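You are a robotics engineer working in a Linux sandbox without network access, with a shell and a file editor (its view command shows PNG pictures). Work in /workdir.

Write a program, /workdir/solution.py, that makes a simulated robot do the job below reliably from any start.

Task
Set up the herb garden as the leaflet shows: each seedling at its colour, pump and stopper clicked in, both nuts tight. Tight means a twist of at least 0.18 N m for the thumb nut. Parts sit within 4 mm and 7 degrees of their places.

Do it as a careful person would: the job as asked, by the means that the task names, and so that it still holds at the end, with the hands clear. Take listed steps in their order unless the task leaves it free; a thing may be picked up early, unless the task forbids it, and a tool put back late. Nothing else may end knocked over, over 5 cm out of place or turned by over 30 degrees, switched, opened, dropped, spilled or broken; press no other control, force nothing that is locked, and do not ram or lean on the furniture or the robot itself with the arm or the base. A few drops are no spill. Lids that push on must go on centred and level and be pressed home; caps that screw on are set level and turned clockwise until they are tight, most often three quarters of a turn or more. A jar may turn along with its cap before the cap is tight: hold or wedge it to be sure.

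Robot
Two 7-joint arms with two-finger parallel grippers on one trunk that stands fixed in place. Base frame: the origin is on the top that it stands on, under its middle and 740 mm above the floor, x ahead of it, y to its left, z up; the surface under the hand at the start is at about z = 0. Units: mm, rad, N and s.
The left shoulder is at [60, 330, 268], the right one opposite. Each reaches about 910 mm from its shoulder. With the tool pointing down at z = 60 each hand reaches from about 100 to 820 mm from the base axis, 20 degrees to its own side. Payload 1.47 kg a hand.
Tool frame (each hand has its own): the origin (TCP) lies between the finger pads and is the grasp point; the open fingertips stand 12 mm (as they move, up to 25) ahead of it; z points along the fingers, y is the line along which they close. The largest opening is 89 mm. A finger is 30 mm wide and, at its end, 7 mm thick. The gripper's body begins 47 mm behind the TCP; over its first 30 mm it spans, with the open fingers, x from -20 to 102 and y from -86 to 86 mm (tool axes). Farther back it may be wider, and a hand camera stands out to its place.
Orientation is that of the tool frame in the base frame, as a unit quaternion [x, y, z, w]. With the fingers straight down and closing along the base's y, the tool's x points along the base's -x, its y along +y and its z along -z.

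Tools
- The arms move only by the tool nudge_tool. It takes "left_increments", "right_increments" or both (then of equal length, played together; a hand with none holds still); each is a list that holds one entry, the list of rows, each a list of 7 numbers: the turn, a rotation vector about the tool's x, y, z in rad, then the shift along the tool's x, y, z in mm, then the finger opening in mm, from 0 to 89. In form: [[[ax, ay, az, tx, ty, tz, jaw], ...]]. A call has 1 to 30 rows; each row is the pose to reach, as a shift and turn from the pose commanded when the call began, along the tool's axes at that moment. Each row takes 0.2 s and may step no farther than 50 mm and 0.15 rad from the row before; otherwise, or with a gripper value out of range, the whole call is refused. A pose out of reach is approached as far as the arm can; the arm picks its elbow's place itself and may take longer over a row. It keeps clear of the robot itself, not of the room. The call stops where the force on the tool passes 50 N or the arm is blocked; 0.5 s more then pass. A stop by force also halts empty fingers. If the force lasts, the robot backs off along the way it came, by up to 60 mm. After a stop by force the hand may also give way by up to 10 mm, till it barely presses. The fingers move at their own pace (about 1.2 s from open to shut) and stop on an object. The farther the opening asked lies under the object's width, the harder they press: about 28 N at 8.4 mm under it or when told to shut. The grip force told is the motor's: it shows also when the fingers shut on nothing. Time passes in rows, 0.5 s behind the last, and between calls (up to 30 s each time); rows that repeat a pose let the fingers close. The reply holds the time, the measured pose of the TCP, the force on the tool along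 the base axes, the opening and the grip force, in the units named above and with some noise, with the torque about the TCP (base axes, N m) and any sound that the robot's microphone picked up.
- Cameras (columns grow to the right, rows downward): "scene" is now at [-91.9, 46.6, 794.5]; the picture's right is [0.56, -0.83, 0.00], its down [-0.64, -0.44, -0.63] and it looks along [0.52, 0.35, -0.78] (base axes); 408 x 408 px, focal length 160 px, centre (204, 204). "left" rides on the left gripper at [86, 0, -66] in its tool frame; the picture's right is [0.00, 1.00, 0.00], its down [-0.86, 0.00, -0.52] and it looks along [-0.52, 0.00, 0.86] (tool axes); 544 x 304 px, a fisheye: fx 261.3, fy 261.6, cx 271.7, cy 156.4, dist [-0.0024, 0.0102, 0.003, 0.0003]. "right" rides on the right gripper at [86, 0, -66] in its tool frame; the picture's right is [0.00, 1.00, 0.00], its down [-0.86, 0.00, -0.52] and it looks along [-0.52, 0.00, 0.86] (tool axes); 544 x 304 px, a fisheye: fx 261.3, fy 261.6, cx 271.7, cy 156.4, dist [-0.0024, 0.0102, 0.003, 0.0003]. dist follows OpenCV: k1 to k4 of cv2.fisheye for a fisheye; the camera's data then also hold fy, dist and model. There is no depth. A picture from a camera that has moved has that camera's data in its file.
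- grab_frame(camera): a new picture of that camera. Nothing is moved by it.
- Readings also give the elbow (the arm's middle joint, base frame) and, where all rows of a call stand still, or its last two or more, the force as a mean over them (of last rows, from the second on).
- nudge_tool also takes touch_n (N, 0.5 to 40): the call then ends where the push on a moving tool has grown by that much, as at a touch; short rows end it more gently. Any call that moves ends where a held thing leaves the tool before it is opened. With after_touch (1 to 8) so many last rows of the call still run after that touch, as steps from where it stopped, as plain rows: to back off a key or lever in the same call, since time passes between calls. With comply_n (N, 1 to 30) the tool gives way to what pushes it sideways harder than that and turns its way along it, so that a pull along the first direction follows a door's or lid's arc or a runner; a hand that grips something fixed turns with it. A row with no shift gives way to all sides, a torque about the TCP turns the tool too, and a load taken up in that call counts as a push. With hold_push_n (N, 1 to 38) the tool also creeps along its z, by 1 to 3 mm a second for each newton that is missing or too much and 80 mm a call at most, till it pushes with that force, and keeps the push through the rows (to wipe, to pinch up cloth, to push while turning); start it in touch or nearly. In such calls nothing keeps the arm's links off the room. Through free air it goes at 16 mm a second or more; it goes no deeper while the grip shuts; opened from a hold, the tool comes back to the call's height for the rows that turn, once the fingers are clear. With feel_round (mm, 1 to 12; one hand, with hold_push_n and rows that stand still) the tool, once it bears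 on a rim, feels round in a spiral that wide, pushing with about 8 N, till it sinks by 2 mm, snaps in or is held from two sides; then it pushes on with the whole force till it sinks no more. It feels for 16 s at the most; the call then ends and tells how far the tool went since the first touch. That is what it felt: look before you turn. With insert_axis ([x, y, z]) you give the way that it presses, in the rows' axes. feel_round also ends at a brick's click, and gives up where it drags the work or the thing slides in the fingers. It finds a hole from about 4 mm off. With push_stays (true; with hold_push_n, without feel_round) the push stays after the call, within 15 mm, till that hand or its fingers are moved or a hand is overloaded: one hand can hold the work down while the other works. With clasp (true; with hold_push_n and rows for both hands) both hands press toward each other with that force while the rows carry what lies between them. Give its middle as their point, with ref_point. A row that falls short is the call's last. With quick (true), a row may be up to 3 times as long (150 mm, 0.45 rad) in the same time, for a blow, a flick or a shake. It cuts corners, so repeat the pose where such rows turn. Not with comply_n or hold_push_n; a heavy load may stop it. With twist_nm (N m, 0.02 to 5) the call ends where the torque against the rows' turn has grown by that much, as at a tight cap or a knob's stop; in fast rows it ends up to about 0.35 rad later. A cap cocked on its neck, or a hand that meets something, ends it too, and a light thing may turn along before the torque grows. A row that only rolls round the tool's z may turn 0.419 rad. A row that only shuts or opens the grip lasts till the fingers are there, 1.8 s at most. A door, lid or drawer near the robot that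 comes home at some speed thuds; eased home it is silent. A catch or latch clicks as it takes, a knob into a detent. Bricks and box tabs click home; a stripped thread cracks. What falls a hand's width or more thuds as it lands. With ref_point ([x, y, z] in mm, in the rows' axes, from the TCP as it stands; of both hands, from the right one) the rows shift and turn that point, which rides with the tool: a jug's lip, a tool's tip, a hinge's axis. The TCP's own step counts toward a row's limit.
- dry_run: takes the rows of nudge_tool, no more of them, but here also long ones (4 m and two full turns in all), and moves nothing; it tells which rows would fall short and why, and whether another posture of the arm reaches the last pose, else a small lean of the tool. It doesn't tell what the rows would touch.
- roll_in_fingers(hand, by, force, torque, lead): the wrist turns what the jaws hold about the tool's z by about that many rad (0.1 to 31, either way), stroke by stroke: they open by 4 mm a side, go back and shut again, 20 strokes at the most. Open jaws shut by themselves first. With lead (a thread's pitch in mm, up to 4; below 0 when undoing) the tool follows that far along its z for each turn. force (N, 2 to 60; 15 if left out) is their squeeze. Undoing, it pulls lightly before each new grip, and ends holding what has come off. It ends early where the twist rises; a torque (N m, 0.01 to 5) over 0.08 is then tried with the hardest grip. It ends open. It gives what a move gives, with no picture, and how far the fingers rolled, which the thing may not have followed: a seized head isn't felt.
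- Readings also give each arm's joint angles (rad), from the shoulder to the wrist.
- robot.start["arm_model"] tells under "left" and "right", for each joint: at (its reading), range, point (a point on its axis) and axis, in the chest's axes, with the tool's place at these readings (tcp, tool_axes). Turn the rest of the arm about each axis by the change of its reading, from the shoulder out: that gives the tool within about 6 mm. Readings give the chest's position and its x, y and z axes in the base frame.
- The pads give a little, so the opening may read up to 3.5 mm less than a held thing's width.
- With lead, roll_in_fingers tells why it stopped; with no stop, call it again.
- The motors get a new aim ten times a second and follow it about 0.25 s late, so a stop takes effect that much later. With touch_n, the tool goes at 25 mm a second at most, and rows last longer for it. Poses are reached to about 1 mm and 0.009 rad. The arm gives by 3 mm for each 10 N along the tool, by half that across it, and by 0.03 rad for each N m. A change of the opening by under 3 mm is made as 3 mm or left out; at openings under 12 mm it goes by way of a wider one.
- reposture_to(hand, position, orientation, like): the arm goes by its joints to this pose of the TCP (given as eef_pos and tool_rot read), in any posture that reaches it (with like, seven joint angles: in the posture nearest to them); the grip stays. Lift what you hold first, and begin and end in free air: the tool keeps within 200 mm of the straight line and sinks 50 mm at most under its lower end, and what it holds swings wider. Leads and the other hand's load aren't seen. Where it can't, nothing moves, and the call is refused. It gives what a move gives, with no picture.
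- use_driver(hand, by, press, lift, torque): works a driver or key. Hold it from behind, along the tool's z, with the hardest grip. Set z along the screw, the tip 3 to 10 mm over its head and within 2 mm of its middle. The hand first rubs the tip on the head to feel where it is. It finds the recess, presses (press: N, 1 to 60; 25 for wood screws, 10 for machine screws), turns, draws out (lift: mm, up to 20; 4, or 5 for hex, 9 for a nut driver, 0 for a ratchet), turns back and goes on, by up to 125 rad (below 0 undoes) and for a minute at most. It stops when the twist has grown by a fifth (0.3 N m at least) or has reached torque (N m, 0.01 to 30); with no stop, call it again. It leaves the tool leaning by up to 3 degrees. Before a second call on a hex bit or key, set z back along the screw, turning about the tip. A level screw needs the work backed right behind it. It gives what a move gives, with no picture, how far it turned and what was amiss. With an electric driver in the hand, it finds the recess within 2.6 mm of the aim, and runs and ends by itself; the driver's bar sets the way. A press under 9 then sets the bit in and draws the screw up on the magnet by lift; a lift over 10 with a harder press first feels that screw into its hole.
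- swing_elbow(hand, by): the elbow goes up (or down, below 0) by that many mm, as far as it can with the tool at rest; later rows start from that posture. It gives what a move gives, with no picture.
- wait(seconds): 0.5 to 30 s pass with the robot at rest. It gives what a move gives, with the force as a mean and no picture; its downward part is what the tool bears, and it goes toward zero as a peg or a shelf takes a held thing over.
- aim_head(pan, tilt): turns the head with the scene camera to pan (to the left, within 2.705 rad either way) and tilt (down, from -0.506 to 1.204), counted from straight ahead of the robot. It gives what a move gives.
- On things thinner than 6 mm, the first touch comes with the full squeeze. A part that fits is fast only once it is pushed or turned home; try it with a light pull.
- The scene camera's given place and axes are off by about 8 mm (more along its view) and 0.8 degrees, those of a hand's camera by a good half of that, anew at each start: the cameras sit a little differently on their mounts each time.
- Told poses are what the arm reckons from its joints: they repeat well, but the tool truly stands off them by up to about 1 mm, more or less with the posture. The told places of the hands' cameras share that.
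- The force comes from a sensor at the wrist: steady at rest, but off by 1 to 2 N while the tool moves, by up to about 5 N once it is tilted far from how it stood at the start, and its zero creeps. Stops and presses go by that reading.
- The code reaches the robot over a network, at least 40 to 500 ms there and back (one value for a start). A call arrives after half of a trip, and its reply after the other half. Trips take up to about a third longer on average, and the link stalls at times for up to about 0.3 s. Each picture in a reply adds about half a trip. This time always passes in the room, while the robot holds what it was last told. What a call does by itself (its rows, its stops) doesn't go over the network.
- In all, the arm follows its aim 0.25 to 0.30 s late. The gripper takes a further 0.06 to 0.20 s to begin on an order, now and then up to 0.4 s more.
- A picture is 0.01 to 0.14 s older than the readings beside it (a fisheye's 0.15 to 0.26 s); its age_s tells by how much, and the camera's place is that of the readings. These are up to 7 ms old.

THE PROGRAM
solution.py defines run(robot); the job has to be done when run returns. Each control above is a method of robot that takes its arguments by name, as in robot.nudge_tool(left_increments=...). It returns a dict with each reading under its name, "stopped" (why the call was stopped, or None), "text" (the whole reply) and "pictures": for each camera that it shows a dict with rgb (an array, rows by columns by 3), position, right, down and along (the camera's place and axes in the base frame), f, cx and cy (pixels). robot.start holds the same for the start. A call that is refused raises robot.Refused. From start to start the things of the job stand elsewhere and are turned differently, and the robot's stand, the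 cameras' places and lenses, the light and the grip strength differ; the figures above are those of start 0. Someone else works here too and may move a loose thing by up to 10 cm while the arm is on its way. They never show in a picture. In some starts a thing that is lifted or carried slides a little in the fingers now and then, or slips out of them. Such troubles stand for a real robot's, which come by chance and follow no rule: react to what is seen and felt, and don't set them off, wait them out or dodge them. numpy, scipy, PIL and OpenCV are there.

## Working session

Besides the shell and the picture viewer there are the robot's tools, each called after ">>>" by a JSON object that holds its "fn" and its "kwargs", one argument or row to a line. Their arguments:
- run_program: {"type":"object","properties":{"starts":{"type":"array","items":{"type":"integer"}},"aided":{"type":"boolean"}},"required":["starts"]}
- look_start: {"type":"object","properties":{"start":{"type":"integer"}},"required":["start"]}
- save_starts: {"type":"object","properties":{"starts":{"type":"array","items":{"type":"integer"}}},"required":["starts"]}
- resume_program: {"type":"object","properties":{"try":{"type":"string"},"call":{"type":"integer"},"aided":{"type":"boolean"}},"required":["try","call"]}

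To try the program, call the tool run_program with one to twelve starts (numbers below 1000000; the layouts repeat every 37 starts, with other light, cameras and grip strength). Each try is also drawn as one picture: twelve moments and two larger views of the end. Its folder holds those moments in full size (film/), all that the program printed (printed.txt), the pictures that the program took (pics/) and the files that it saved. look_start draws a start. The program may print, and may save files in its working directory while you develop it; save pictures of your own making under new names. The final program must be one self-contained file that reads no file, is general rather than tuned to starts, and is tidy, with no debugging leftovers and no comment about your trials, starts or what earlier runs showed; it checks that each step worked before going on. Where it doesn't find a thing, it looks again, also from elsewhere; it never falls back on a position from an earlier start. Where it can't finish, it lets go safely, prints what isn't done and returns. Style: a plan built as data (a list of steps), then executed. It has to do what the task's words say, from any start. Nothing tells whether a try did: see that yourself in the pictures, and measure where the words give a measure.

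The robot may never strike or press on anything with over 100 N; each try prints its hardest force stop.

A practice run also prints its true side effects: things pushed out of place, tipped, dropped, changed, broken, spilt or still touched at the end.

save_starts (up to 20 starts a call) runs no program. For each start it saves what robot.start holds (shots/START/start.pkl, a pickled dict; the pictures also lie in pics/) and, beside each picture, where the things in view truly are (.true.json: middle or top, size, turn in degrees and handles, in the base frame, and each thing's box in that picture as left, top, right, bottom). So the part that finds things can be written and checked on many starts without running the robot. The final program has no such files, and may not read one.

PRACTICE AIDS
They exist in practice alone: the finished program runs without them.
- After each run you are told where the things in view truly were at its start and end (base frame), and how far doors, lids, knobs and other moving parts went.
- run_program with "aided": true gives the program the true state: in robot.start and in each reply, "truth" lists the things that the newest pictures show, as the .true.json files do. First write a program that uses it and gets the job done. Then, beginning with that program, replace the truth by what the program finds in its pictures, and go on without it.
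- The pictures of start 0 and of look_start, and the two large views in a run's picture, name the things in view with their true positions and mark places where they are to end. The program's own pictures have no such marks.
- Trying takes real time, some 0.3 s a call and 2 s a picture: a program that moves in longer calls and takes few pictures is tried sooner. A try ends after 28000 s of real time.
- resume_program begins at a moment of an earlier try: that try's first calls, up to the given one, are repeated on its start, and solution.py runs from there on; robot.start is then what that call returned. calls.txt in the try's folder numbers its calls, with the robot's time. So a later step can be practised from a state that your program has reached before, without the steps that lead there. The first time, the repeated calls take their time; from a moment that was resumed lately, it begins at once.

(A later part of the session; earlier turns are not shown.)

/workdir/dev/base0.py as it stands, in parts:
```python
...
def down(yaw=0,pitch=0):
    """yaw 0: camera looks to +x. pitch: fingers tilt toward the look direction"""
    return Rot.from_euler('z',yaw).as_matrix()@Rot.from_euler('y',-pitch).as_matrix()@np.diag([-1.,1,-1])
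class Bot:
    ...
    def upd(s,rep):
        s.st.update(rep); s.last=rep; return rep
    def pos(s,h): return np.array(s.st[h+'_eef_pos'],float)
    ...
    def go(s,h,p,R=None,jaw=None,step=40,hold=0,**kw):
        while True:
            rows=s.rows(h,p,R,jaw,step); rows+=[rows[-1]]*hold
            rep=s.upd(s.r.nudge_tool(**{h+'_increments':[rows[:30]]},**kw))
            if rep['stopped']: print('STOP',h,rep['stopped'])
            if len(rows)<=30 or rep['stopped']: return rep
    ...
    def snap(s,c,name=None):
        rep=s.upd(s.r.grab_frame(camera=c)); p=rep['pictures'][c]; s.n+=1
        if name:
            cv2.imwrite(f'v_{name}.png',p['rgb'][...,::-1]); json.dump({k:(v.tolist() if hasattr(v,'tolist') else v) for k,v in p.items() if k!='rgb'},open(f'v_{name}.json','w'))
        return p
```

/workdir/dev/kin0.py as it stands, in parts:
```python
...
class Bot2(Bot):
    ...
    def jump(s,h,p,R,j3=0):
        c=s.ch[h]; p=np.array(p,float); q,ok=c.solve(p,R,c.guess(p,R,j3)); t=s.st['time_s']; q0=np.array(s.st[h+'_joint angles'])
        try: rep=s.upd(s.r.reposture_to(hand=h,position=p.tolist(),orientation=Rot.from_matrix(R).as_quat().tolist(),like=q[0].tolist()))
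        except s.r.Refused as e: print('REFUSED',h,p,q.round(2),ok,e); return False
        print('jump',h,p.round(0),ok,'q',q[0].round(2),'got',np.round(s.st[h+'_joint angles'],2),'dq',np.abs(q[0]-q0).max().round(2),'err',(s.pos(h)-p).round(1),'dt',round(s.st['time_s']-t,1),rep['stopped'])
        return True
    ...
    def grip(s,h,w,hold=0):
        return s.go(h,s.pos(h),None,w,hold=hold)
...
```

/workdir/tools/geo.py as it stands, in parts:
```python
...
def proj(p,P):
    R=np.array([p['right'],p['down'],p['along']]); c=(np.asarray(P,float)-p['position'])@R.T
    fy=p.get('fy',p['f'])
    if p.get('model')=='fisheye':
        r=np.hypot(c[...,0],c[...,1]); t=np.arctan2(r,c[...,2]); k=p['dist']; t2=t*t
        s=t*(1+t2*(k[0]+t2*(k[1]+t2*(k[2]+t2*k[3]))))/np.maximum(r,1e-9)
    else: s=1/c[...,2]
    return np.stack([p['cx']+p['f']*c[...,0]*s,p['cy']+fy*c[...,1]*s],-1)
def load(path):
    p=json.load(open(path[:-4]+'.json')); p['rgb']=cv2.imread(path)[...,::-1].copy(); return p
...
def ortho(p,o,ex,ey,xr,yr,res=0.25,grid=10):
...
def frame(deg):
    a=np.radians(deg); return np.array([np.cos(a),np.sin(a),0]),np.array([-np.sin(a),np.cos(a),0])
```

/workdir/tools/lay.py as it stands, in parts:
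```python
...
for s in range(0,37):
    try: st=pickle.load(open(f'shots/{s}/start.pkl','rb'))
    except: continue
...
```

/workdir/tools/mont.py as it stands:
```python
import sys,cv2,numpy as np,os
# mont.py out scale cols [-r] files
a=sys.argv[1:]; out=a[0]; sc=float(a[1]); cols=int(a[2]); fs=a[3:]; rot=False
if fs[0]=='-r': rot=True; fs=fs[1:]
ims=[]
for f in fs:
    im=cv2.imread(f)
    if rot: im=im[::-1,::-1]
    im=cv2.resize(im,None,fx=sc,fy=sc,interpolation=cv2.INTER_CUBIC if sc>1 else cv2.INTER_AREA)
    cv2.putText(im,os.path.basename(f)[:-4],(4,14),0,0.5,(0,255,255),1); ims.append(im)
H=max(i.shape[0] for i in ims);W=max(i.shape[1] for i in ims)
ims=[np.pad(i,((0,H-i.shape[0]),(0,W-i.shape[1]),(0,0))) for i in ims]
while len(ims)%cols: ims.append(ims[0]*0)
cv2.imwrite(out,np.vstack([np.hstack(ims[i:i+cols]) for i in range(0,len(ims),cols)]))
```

View /workdir/pics/m.png

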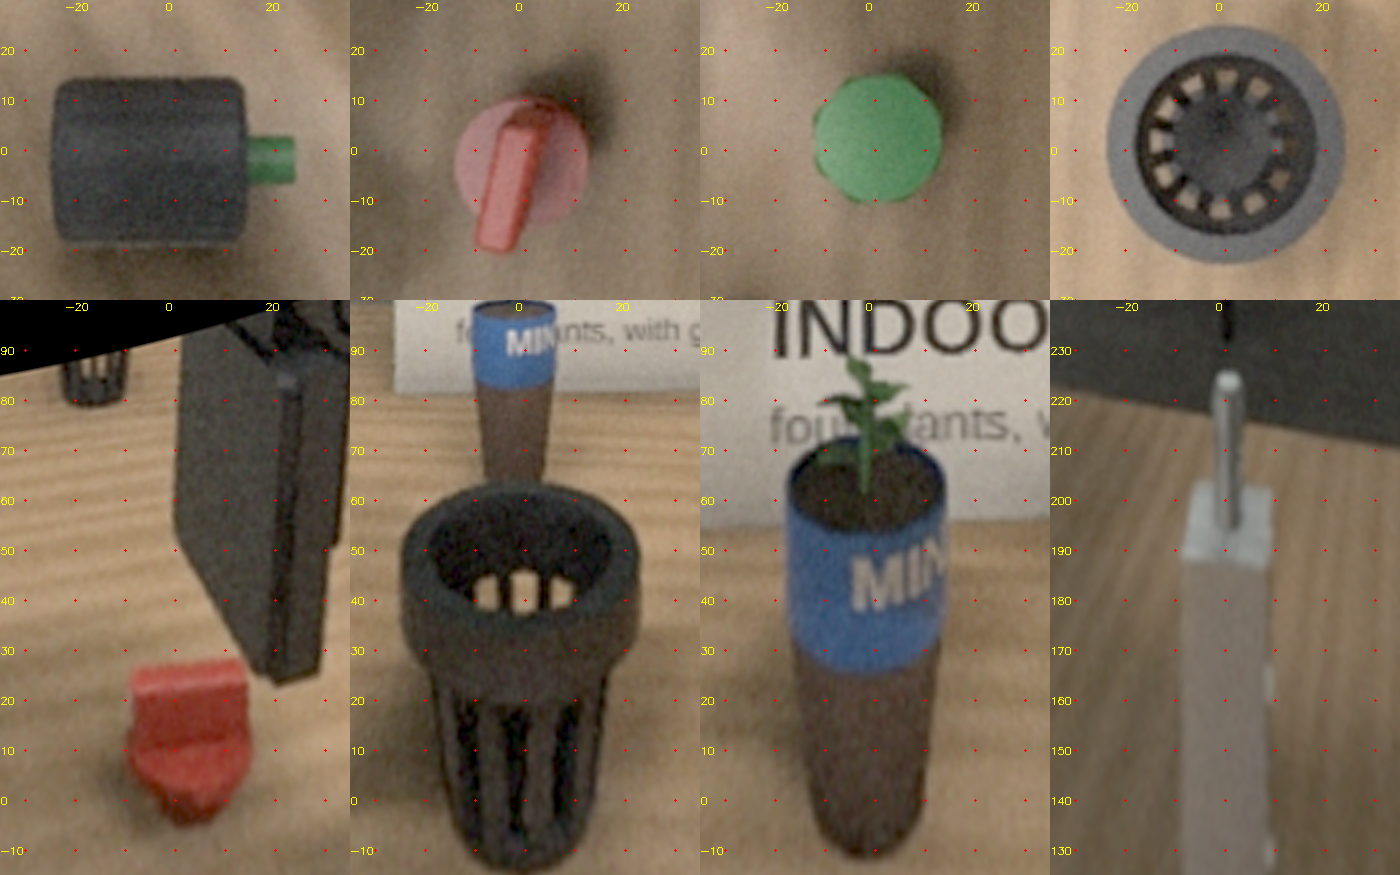

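```bash
cd /workdir; cat >> dev/kin0.py <<'E'
D=np.radians
def show(b,h,tag):
    s=b.st; extra={k:v for k,v in b.last.items() if k not in('text','truth','pictures','stopped','time_s') and not k.startswith(('left_','right_','chest','head','left j','right j'))}
    print(f"{tag}: t={s['time_s']} p={b.pos(h)} F={s[h+'_contact_force']} M={s[h+'_moment']} w={s[h+'_gripper_width']} g={s[h+'_grip_force']} stop={b.last['stopped']} {extra}")
def truth(b,name):
    for t in b.st['truth']:
        if name in t['name']: print('   truth',t['name'],t['centre'],t['yaw'],t['tilt'],t['foot_top_z'])
def tip(w): return 12+13*np.sqrt(max(0,1-(w/89)**2))
TY=D(120.3); TC=np.array([240.5,78.05,0])
def T(x,y,z): return TC+[x*np.cos(TY)-y*np.sin(TY),x*np.sin(TY)+y*np.cos(TY),z]
def press(b,h,f,n=10,**kw):
    return b.upd(b.r.nudge_tool(**{h+'_increments':[[[0,0,0,0,0,0,b.jaw[h]]]*n]},hold_push_n=f,**kw))
Z=np.array([0,0,1.])
E
cat dev/base0.py dev/kin0.py > solution.py; cat >> solution.py <<'E'
def run(robot):
    b=Bot2(robot); h='right'
    b.jump('left',[300,650,350],down(D(140)))
    a=np.array([np.cos(D(149)),np.sin(D(149)),0]); c=np.array([308,-150,17.])-4*a
    R=down(D(-31),D(35)); zt=R[:,2]; p=c-zt*13
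    b.jump(h,[330,-150,250],R); b.grip(h,55)
    b.go(h,p-zt*60,R); b.go(h,p,R,step=15,touch_n=8); show(b,h,'at pump'); b.snap(h,'p0')
    b.grip(h,20); show(b,h,'grip'); b.snap(h,'p1'); rel=b.R(h).T@(c-b.pos(h))
    b.go(h,b.pos(h)+Z*200); show(b,h,'lift'); b.snap(h,'p2')
    R=down(D(216),D(-55)); p=np.array([308,-150,19.])-R@rel
    b.jump(h,p+Z*150,R); b.snap(h,'p3'); truth(b,'pump')
    b.go(h,p+Z*12,R); show(b,h,'over'); b.go(h,p-Z*6,R,step=2,touch_n=4); show(b,h,'down'); b.snap(h,'p4'); truth(b,'pump')
    b.grip(h,55); show(b,h,'open'); b.go(h,b.pos(h)+Z*120); b.snap(h,'p5'); truth(b,'pump')
    R=down(D(120)); b.jump(h,[308,-150,150],R); b.snap(h,'p6'); truth(b,'pump')
    c=np.array([t['centre'] for t in b.st['truth'] if 'pump' in t['name']][0]); c[2]=40
    b.go(h,c,R,step=20); b.snap(h,'p7'); b.grip(h,20); show(b,h,'grip'); b.snap(h,'p8')
    b.go(h,c+Z*200); R=down(TY); b.jump(h,T(120,0,240),R); b.go(h,T(120,0,75),R); b.go(h,T(120,0,62),R); b.snap(h,'p9'); show(b,h,'over')
    b.go(h,T(120,0,35),R,step=2,touch_n=4); show(b,h,'touch'); b.snap(h,'p10'); truth(b,'pump')
    for f in(10,20,30,38):
        press(b,h,f); show(b,h,f'press{f}')
    b.snap(h,'p11'); truth(b,'pump')
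    b.go(h,b.pos(h),R);show(b,h,'stay')
    b.grip(h,48); show(b,h,'open'); b.go(h,b.pos(h)+Z*120); b.snap(h,'p12'); truth(b,'pump'); truth(b,'tank')
    b.jump(h,[400,-300,330],down(D(90)))
E
```

```text
(no output)
```

>>> {"fn": "run_program", "kwargs": {
  "starts": [3],
  "aided": true
}}

```text
start 3: the program ran to its end; ended at 67 s after 41 calls; force stops 0; side effects: none; picture: runs/008_start3/film.png
truly, at the start (base frame, mm): herb garden tank middle [241.0, 78.0, 35.0], turned 120.0 degrees; planting deck middle [346.0, 347.0, 26.0], turned 1.0 degrees; net basket middle [58.0, -195.0, 26.0], turned -93.0 degrees; basil seedling middle [352.0, -355.0, 47.0], turned -90.0 degrees; net basket middle [394.0, -471.0, 26.0], turned -167.0 degrees; thyme seedling middle [244.0, -355.0, 47.0], turned -90.0 degrees; net basket middle [168.0, -217.0, 26.0], turned 27.0 degrees; mint seedling middle [515.0, -468.0, 43.0], turned 132.0 degrees; net basket middle [580.0, -257.0, 26.0], turned 104.0 degrees; sage seedling middle [292.0, -257.0, 43.0], turned 125.0 degrees; lamp post middle [352.0, 450.0, 115.0], turned -85.0 degrees; lamp post middle [416.0, 456.0, 115.0], turned -85.0 degrees; grow lamp middle [434.0, 89.0, 22.0], turned -90.0 degrees; water pump middle [308.0, -150.0, 17.0], turned -31.0 degrees; thumb nut middle [480.0, -142.0, 10.0], turned -75.0 degrees; thumb nut middle [397.0, -159.0, 10.0], turned -21.0 degrees
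truly, at the end (base frame, mm): herb garden tank middle [242.0, 81.0, 35.0], turned 120.0 degrees; planting deck middle [346.0, 347.0, 26.0], turned 1.0 degrees; net basket middle [58.0, -195.0, 26.0], turned -93.0 degrees; basil seedling middle [352.0, -355.0, 47.0], turned -90.0 degrees; net basket middle [394.0, -471.0, 26.0], turned -167.0 degrees; thyme seedling middle [244.0, -355.0, 47.0], turned -90.0 degrees; net basket middle [168.0, -217.0, 26.0], turned 27.0 degrees; mint seedling middle [515.0, -468.0, 43.0], turned 132.0 degrees; net basket middle [580.0, -257.0, 26.0], turned 104.0 degrees; sage seedling middle [292.0, -257.0, 43.0], turned 125.0 degrees; lamp post middle [352.0, 450.0, 115.0], turned -85.0 degrees; lamp post middle [416.0, 456.0, 115.0], turned -85.0 degrees; grow lamp middle [434.0, 89.0, 22.0], turned -90.0 degrees; water pump middle [181.0, 185.0, 27.0], turned -103.0 degrees; thumb nut middle [480.0, -142.0, 10.0], turned -75.0 degrees; thumb nut middle [397.0, -159.0, 10.0], turned -21.0 degrees
)"}
   truth water pump [307.0, -148.0, 52.0] -138.0 9 [25.0, 79.0]
open: t=28.4 p=[ 299.1 -155.6   55.8] F=[-0.1, -0.9, -1.6] M=[0.19, -0.15, 0.07] w=54.8 g=0.1 stop=None {}
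   truth water pump [296.0, -157.0, 23.0] -102.0 0 [0.0, 46.0]
jump right [ 308. -150.  150.] [ True] q [ 0.63 -0.46  0.    2.72  0.    0.89  1.68] got [ 0.64 -0.46 -0.    2.72 -0.    0.89  1.68] dq 2.81 err [-0.3  0.6  0.1] dt 4.5 None
   truth water pump [296.0, -157.0, 23.0] -102.0 0 [0.0, 46.0]
grip: t=38.1 p=[ 296.4 -157.5   39.7] F=[-0.1, 0.3, 0.2] M=[-0.05, 0.03, 0.0] w=33.5 g=27.1 stop=None {}
REFUSED right [179.957 181.657 240.   ] [[1.34 0.18 0.   1.79 0.   1.18 2.38]] [ True] it found no way there; nothing moved
over: t=44.7 p=[179.7 181.8  61.9] F=[0.0, -0.2, -0.7] M=[0.02, 0.0, 0.01] w=33.5 g=28.4 stop=None {'taken': ''}
STOP right stopped in row 11 (right hand): the force on the tool changed by as much as was asked; the commanded pose now lies on the row's line, as far along as the tool got
touch: t=48.0 p=[179.7 181.7  45.3] F=[-0.2, -0.2, 0.2] M=[0.0, 0.0, 0.01] w=33.5 g=28.1 stop=stopped in row 11 (right hand): the force on the tool changed by as much as was asked; the commanded pose now lies on the row's line, as far along as the tool got {'stopped in row 11 (right hand)': "the force on the tool changed by as much as was asked; the commanded pose now lies on the row's line, as far along as the tool got"}
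   truth water pump [180.0, 182.0, 28.0] -102.0 0 [5.0, 51.0]
press10: t=51.2 p=[180.1 182.5  45.1] F=[-1.1, -4.6, 10.1] M=[-0.19, 0.04, -0.01] w=33.5 g=28.2 stop=None {}
press20: t=54.0 p=[180.3 183.2  44.9] F=[-0.9, -7.5, 20.2] M=[-0.25, 0.09, 0.01] w=33.5 g=27.7 stop=None {}
press30: t=56.8 p=[181.  184.8  43.6] F=[-1.8, -11.2, 29.3] M=[-0.28, 0.17, 0.01] w=33.5 g=28.1 stop=None {'heard': 'snap'}
press38: t=59.6 p=[180.6 186.9  37.9] F=[-2.4, -12.5, 38.0] M=[-0.45, 0.25, 0.03] w=33.5 g=27.9 stop=None {}
   truth water pump [181.0, 186.0, 27.0] -103.0 0 [4.0, 50.0]
stay: t=61.0 p=[180.7 187.   37.9] F=[-2.7, -12.4, 37.7] M=[-0.44, 0.11, 0.01] w=33.5 g=28.0 stop=None {}
open: t=63.2 p=[180.5 186.1  37.8] F=[0.2, -0.1, -0.2] M=[0.01, 0.04, 0.0] w=47.5 g=0.0 stop=None {}
   truth water pump [181.0, 185.0, 27.0] -103.0 0 [4.0, 50.0]
   truth herb garden tank [242.0, 81.0, 35.0] 120.0 0 [0.0, 70.0]
jump right [ 400. -300.  330.] [ True] q [ 0.09 -0.47  0.    2.19  0.    1.42  1.66] got [ 0.09 -0.47 -0.    2.19  0.    1.41  1.66] dq 0.88 err [-0.3 -0.4  0.3] dt 2.3 None
```

```bash
cd /workdir; d=runs/008_start3; cut -c1-260 $d/printed.txt | head -16; python3 tools/mont.py pics/m.png 0.85 4 $d/v_p{0,1,2,3,4,5,6,7,8,9,10,11}.png
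```

```text
jump left [300. 650. 350.] [ True] q [-0.93 -0.26  0.    1.97  0.    1.44 -1.63] got [-0.88 -0.26 -0.04  1.97 -0.01  1.44 -1.61] dq 1.49 err [-0.6  0.   0. ] dt 2.6 None
jump right [ 330. -150.  250.] [ True] q [ 0.98 -0.6   0.    2.62 -0.67  1.18 -1.34] got [ 0.94 -0.6   0.03  2.62 -0.65  1.18 -1.36] dq 4.16 err [0.3 0.2 0. ] dt 5.7 None
at pump: t=14.8 p=[ 304.7 -148.8   28.1] F=[-0.5, -0.2, -0.5] M=[-0.02, -0.09, 0.03] w=54.8 g=0.0 stop=None {}
grip: t=16.8 p=[ 304.8 -148.4   29.1] F=[0.1, 0.8, 1.6] M=[0.04, -0.18, 0.06] w=34.0 g=27.9 stop=None {}
lift: t=19.1 p=[ 304.5 -149.5  227.6] F=[-0.6, -0.3, -1.5] M=[-0.01, -0.12, 0.04] w=34.0 g=27.9 stop=None {}
REFUSED right [ 298.041 -156.891  176.555] [[ 0.63 -1.67  0.    3.57 -0.    0.28  0.  ]] [False] it found no way there; nothing moved
   truth water pump [308.0, -151.0, 216.0] -115.0 90 [198.0, 233.0]
over: t=25.4 p=[ 298.7 -155.2   56.9] F=[-0.5, -0.9, -2.1] M=[0.19, -0.17, 0.05] w=34.0 g=27.1 stop=None {'right hand out of reach, approached as far as the arm can': "row 19 (row 19: the arm would meet the robot's body; short by 8.0 mm and 0.105 rad)"}
down: t=26.6 p=[ 299.  -155.4   57. ] F=[-0.5, -0.9, -2.2] M=[0.2, -0.18, 0.05] w=34.0 g=28.2 stop=None {'right hand out of reach, approached as far as the arm can': "row 2 (row 2: the arm would meet the robot's body; short by 4.0 mm and 0.017 rad)"}
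   truth water pump [307.0, -148.0, 52.0] -138.0 9 [25.0, 79.0]
open: t=28.4 p=[ 299.1 -155.6   55.8] F=[-0.1, -0.9, -1.6] M=[0.19, -0.15, 0.07] w=54.8 g=0.1 stop=None {}
   truth water pump [296.0, -157.0, 23.0] -102.0 0 [0.0, 46.0]
jump right [ 308. -150.  150.] [ True] q [ 0.63 -0.46  0.    2.72  0.    0.89  1.68] got [ 0.64 -0.46 -0.    2.72 -0.    0.89  1.68] dq 2.81 err [-0.3  0.6  0.1] dt 4.5 None
   truth water pump [296.0, -157.0, 23.0] -102.0 0 [0.0, 46.0]
grip: t=38.1 p=[ 296.4 -157.5   39.7] F=[-0.1, 0.3, 0.2] M=[-0.05, 0.03, 0.0] w=33.5 g=27.1 stop=None {}
REFUSED right [179.957 181.657 240.   ] [[1.34 0.18 0.   1.79 0.   1.18 2.38]] [ True] it found no way there; nothing moved
```

View /workdir/pics/m.png

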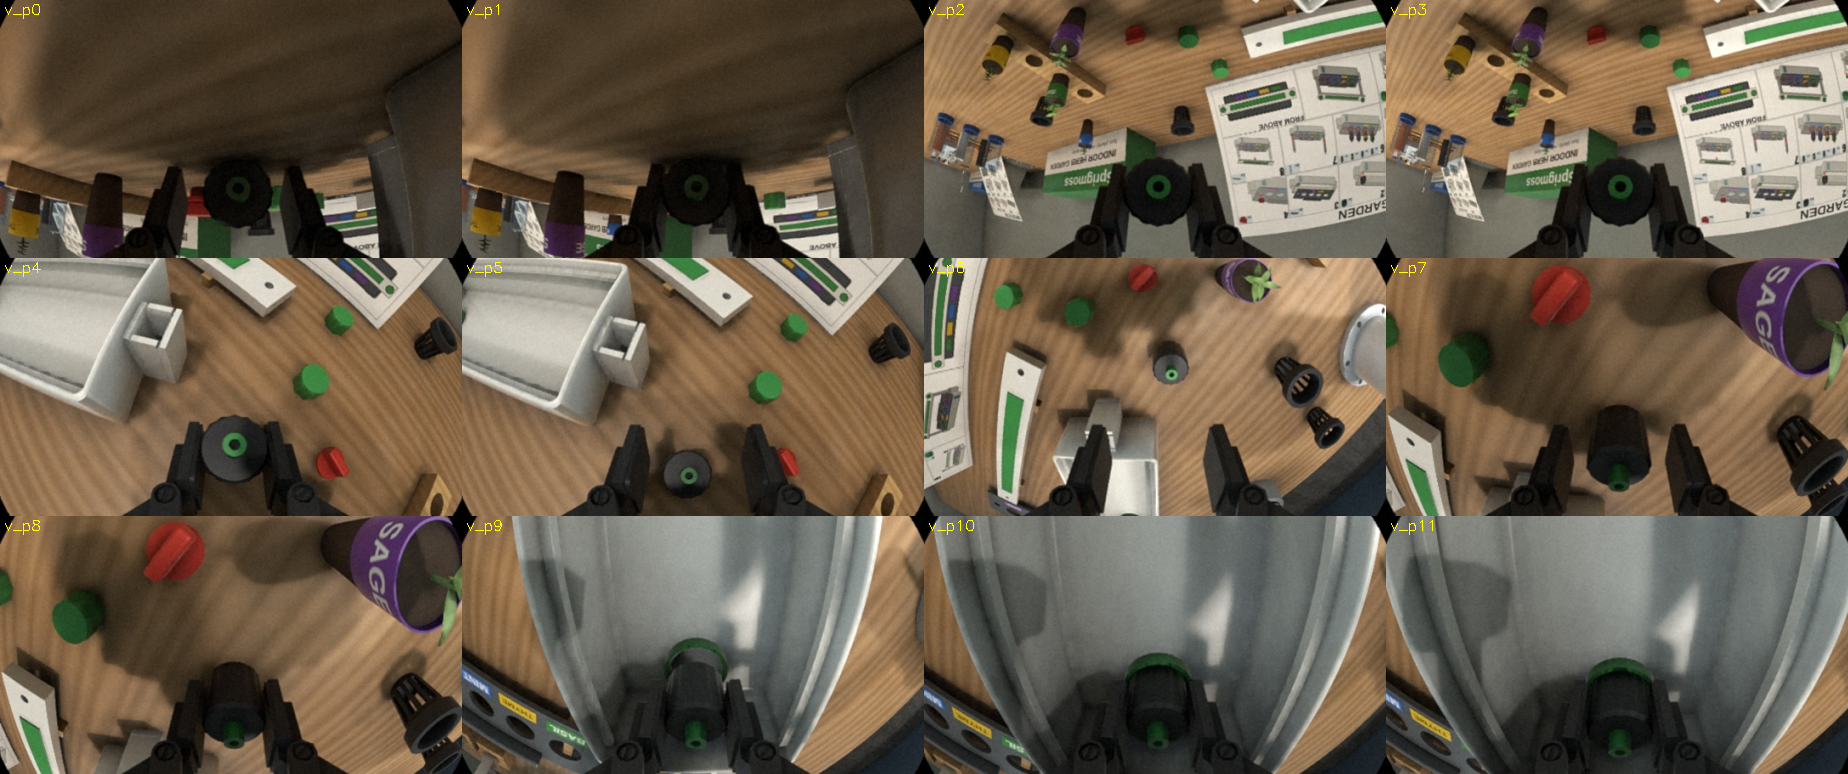

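```bash
cd /workdir; python3 - <<'E'
import pickle,cv2,numpy as np
ims=[]
for s in range(36):
    st=pickle.load(open(f'shots/{s}/start.pkl','rb'))
    p=st['pictures']['right' if s%2 else 'left']
    im=cv2.resize(p['rgb'][...,::-1],None,fx=.58,fy=.58,interpolation=cv2.INTER_AREA); cv2.putText(im,str(s),(3,14),0,.5,(0,255,255),1); ims.append(im)
    if s<6: print([(round(q['f'],1),q['cx'],q['cy'],q.get('dist'),q['rgb'].shape) for q in st['pictures'].values()])
cv2.imwrite('pics/m.png',np.vstack([np.hstack(ims[i:i+6]) for i in range(0,36,6)]))
E
```

```text
[(159.8, 204.0, 204.0, None, (408, 408, 3)), (261.3, 271.7, 156.4, array([-0.0024,  0.0102,  0.003 ,  0.0003]), (304, 544, 3)), (261.3, 271.7, 156.4, array([-0.0024,  0.0102,  0.003 ,  0.0003]), (304, 544, 3))]
[(205.3, 204.0, 204.0, None, (408, 408, 3)), (261.3, 271.7, 156.4, array([-0.0024,  0.0102,  0.003 ,  0.0003]), (304, 544, 3)), (261.3, 271.7, 156.4, array([-0.0024,  0.0102,  0.003 ,  0.0003]), (304, 544, 3))]
[(197.5, 204.0, 204.0, None, (408, 408, 3)), (261.3, 271.7, 156.4, array([-0.0024,  0.0102,  0.003 ,  0.0003]), (304, 544, 3)), (261.3, 271.7, 156.4, array([-0.0024,  0.0102,  0.003 ,  0.0003]), (304, 544, 3))]
[(172.4, 204.0, 204.0, None, (408, 408, 3)), (261.3, 271.7, 156.4, array([-0.0024,  0.0102,  0.003 ,  0.0003]), (304, 544, 3)), (261.3, 271.7, 156.4, array([-0.0024,  0.0102,  0.003 ,  0.0003]), (304, 544, 3))]
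[(211.9, 204.0, 204.0, None, (408, 408, 3)), (261.3, 271.7, 156.4, array([-0.0024,  0.0102,  0.003 ,  0.0003]), (304, 544, 3)), (261.3, 271.7, 156.4, array([-0.0024,  0.0102,  0.003 ,  0.0003]), (304, 544, 3))]
[(192.5, 204.0, 204.0, None, (408, 408, 3)), (261.3, 271.7, 156.4, array([-0.0024,  0.0102,  0.003 ,  0.0003]), (304, 544, 3)), (261.3, 271.7, 156.4, array([-0.0024,  0.0102,  0.003 ,  0.0003]), (304, 544, 3))]
```

View /workdir/pics/m.png

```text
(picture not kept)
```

```bash
cd /workdir; ls . dev tools runs; tail -3 runs/008_start3/calls.txt
```

```text
.:
dev
pics
runs
shots
solution.py
start0
tools

dev:
base0.py
kin0.py
views006.pkl

runs:
002_start1
005_start3
006_start3
007_start3
008_start3

tools:
ba.py
geo.py
lay.py
mont.py
37 64.8 s nudge_tool
38 65.0 s grab_frame
39 67.1 s reposture_to
```

```bash
mkdir -p /workdir/src; cd /workdir; cat > src/a_geometry.py <<'E'
"""Assembles the indoor herb garden in the order of its leaflet.

The hand cameras find every part by matching a model of it to their pictures.
Each part is picked up, checked in the fingers, set in its place and checked again.
Lengths are in mm, angles in rad and forces in N; a pose is a 4 x 4 matrix.
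"""
from dataclasses import dataclass, field

import cv2
import numpy as np
from scipy import ndimage
from scipy.spatial.transform import Rotation

DEG = np.pi / 180
UP = np.array([0.0, 0.0, 1.0])


# ---------------------------------------------------------------- geometry

def pose_of(point=(0, 0, 0), rotation=None):
    pose = np.eye(4)
    pose[:3, 3] = point
    if rotation is not None:
        pose[:3, :3] = rotation
    return pose


def shift(x=0.0, y=0.0, z=0.0):
    return pose_of((x, y, z))


def spin(x=0.0, y=0.0, z=0.0):
    return pose_of(rotation=Rotation.from_rotvec([x, y, z]).as_matrix())


def standing(point, yaw=0.0):
    return pose_of(point) @ spin(z=yaw)


def inverse(pose):
    return pose_of(-pose[:3, :3].T @ pose[:3, 3], pose[:3, :3].T)


def carry(pose, points):
    return np.asarray(points, float) @ pose[:3, :3].T + pose[:3, 3]


def raised(pose, height):
    return shift(z=height) @ pose


def origin(pose):
    return pose[:3, 3].copy()


def heading(pose):
    return np.arctan2(pose[1, 0], pose[0, 0])


def lean(pose):
    return np.arccos(np.clip(pose[2, 2], -1, 1))


def turn_between(a, b):
    """The rotation vector from pose a to pose b, in a's axes."""
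    return Rotation.from_matrix(a[:3, :3].T @ b[:3, :3]).as_rotvec()


def displaced(pose, step):
    """The pose after a shift step[:3] and a turn step[3:] in its own axes."""
    return pose @ pose_of(step[:3], Rotation.from_rotvec(step[3:6]).as_matrix())


def norm(vectors):
    return np.linalg.norm(vectors, axis=-1)


def unit(vectors):
    return vectors / np.maximum(norm(vectors), 1e-9)[..., None]


def wrap(angle):
    return (angle + np.pi) % (2 * np.pi) - np.pi


def tool_down(point, yaw, pitch=0.0):
    """A tool pose whose camera faces along yaw; pitch swings the fingers the same way."""
    return standing(point, yaw) @ spin(y=np.pi - pitch)


class Piece:
    """A convex prism or cone: the unit from which models, obstacles and the gripper are made.

    tone names its colour; a hollow piece is an opening in the piece around it.
    """

    def __init__(self, outline, low, high, tone=None, taper=1.0, hollow=False, drawn=True, pose=None):
        outline = np.asarray(outline, float)
        middle, count = outline.mean(0), len(outline)
        bottom = np.c_[middle + (outline - middle) * taper, np.full(count, low)]
        top = np.c_[outline, np.full(count, high)]
        if pose is not None:
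            bottom, top = carry(pose, bottom), carry(pose, top)
        after = np.roll(np.arange(count), -1)
        axis = UP if pose is None else pose[:3, 2]
        self.normals = np.vstack([unit(np.cross(top[after] - top, top - bottom)), -axis, axis])
        self.offsets = np.sum(self.normals * np.vstack([top, bottom[0], top[0]]), 1)
        sides = np.arange(count)
        self.starts = np.vstack([top, bottom[after], bottom[after]])
        self.ends = np.vstack([top[after], bottom, top[after]])
        self.faces = np.vstack([np.c_[np.full(count, count + 1), sides],
                                np.c_[np.full(count, count), sides], np.c_[sides, after]])
        self.corners = np.vstack([bottom, top])
        self.tone, self.hollow, self.drawn, self.count = tone, hollow, drawn and tone is not None, count

    def distance(self, points):
        """A lower bound on the distance of points from the piece, negative inside."""
        return (points @ self.normals.T - self.offsets).max(-1)

    def crossing(self, eye, rays):
        """Where the lines eye + t * ray enter and leave the piece."""
        room = self.offsets - self.normals @ eye
        speed = rays @ self.normals.T
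        time = room / np.where(np.abs(speed) < 1e-9, 1e-9, speed)
        return np.where(speed < -1e-9, time, -np.inf).max(-1), np.where(speed >= -1e-9, time, np.inf).min(-1)

    def outline(self, eye, spacing):
        """Points on the silhouette seen from eye, and the silhouette's direction at each."""
        facing = self.normals @ eye > self.offsets
        if self.hollow:
            facing[:self.count] = ~facing[:self.count]
        first, second = facing[self.faces[:, 0]], facing[self.faces[:, 1]]
        chosen = first != second
        if self.hollow:
            chosen[2 * self.count:] = False
        starts, runs = self.starts[chosen], (self.ends - self.starts)[chosen]
        sense = np.where(first[chosen], 1.0, -1.0)
        lengths = norm(runs)
        reach = np.cumsum(lengths)
        if not len(reach):
            return np.zeros((0, 3)), np.zeros((0, 3))
        along = np.arange(spacing / 2, reach[-1], spacing)
        index = np.searchsorted(reach, along)
        share = 1 - (reach[index] - along) / lengths[index]
        return starts[index] + runs[index] * share[:, None], unit(runs[index]) * sense[index, None]


def block(xs, ys, zs, tone=None, corner=0.0, **options):
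    (x0, x1), (y0, y1) = sorted(xs), sorted(ys)
    outline = []
    for k, (x, y) in enumerate([(x1 - corner, y1 - corner), (x0 + corner, y1 - corner),
                                (x0 + corner, y0 + corner), (x1 - corner, y0 + corner)]):
        for angle in (k + np.linspace(0, 1, 4 if corner else 1)) * np.pi / 2:
            outline.append((x + corner * np.cos(angle), y + corner * np.sin(angle)))
    return Piece(outline, *sorted(zs), tone, **options)


def cone(radius, zs, tone=None, foot=None, at=(0, 0), **options):
    count = 32 if radius > 8 else 16
    angles = np.arange(count) * 2 * np.pi / count
    outline = np.c_[np.cos(angles), np.sin(angles)] * radius * (1 + 3 / count ** 2) + at
    return Piece(outline, *zs, tone, taper=(foot or radius) / radius, **options)


def around(size):
    return -size / 2, size / 2
E
cat > tools/build.py <<'E'
import glob,sys
src='\n\n'.join(open(f).read().rstrip('\n')+'\n' for f in sorted(glob.glob('/workdir/src/*.py')))
for extra in sys.argv[1:]: src+='\n\n'+open(extra).read()
open('/workdir/solution.py','w').write(src)
E
python3 - <<'E'
import sys; sys.path.insert(0,'/workdir/tools')
from geo import *
V=pickle.load(open('dev/views006.pkl','rb'))
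def col(n,P):
    uv=proj(V[n],np.array(P,float)); u,v=np.round(uv).astype(int); return V[n]['rgb'][v-1:v+2,u-1:u+2].reshape(-1,3).mean(0).round()
def fr(c,deg):
    ex,ey=frame(deg); return lambda x,y,z:np.array([c[0],c[1],z])+x*ex+y*ey
T=fr((240.5,78),120.3); Dk=fr((346,347),1); L=fr((434,89),-90)
print('wood',col('tank_a',T(180,50,0)),col('post_2',[480,400,0]),col('nut_2',[397,-130,0]),col('bask_1',[394,-520,0]))
print('tank',col('tank_a',T(60,0,3)),col('tank_a',T(100,55.5,70)),'ring',col('tank_a',T(101,0,8)))
print('deck',col('post_2',Dk(-130,0,18)),[col('deck_3',Dk(x-21,-45,18)) for x in(-99,-41,17,75)])
print('lamp',col('lamp_all',L(0,0,30)),col('lamp_all',L(150,10,30)))
print('nut',col('nut_2',[398,-157,19]),'stop',col('nut_1',[358,-212,20]),'pump',col('pump_1',[308,-150,30]),'bask',col('bask_1',[394+21,-470,51]))
print('seed',col('mint_1',[500,-476,42]),col('mint_1',[503,-468,15]),col('pump_2',[278,-252,42]),col('sage_1',[235,-341,52]),col('bask_2',[342,-366,45]))
# heights by plane sweep
g=lambda im:(255*(im/255.)**0.7).astype(np.uint8)
ex,ey=frame(120.3); ez=[0,0,1]
a=[ortho(V['tank_a2'],T(0,13.5,0),ex,ez,(135,195),(-10,90),0.2), ortho(V['tank_a2'],T(120,0,0),ex,ez,(-30,30),(-50,50),0.2),ortho(V['nut_1'],T(-177,0,0),ey,ez,(-30,30),(-10,90),0.2),ortho(V['tank_b'],T(0,0,0),ey*0+ex,ey,(-60,0),(-50,50),0.2)]
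a[3]=ortho(V['tank_b2'],T(0,-54,0),ex,ez,(-150,-90),(-10,90),0.2)
a.append(ortho(V['tank_a'],T(0,0,60),ex,ey,(135,195),(-50,50),0.2))
cv2.imwrite('pics/m.png',g(np.hstack(a)))
E
```

```text
wood [118.  93.  71.] [59. 48. 37.] [76. 60. 41.] [158. 124.  91.]
tank [187. 181. 167.] [199. 194. 181.] ring [57. 83. 51.]
deck [93. 93. 90.] [array([57., 92., 56.]), array([145., 122.,  51.]), array([ 54.,  77., 121.]), array([83., 57., 96.])]
lamp [ 78. 122.  74.] [186. 177. 162.]
nut [49. 91. 53.] stop [135.  51.  45.] pump [26. 27. 27.] bask [58. 56. 55.]
seed [38. 35. 36.] [30. 22. 15.] [54. 31. 54.] [88. 66. 11.] [31. 39. 16.]
```

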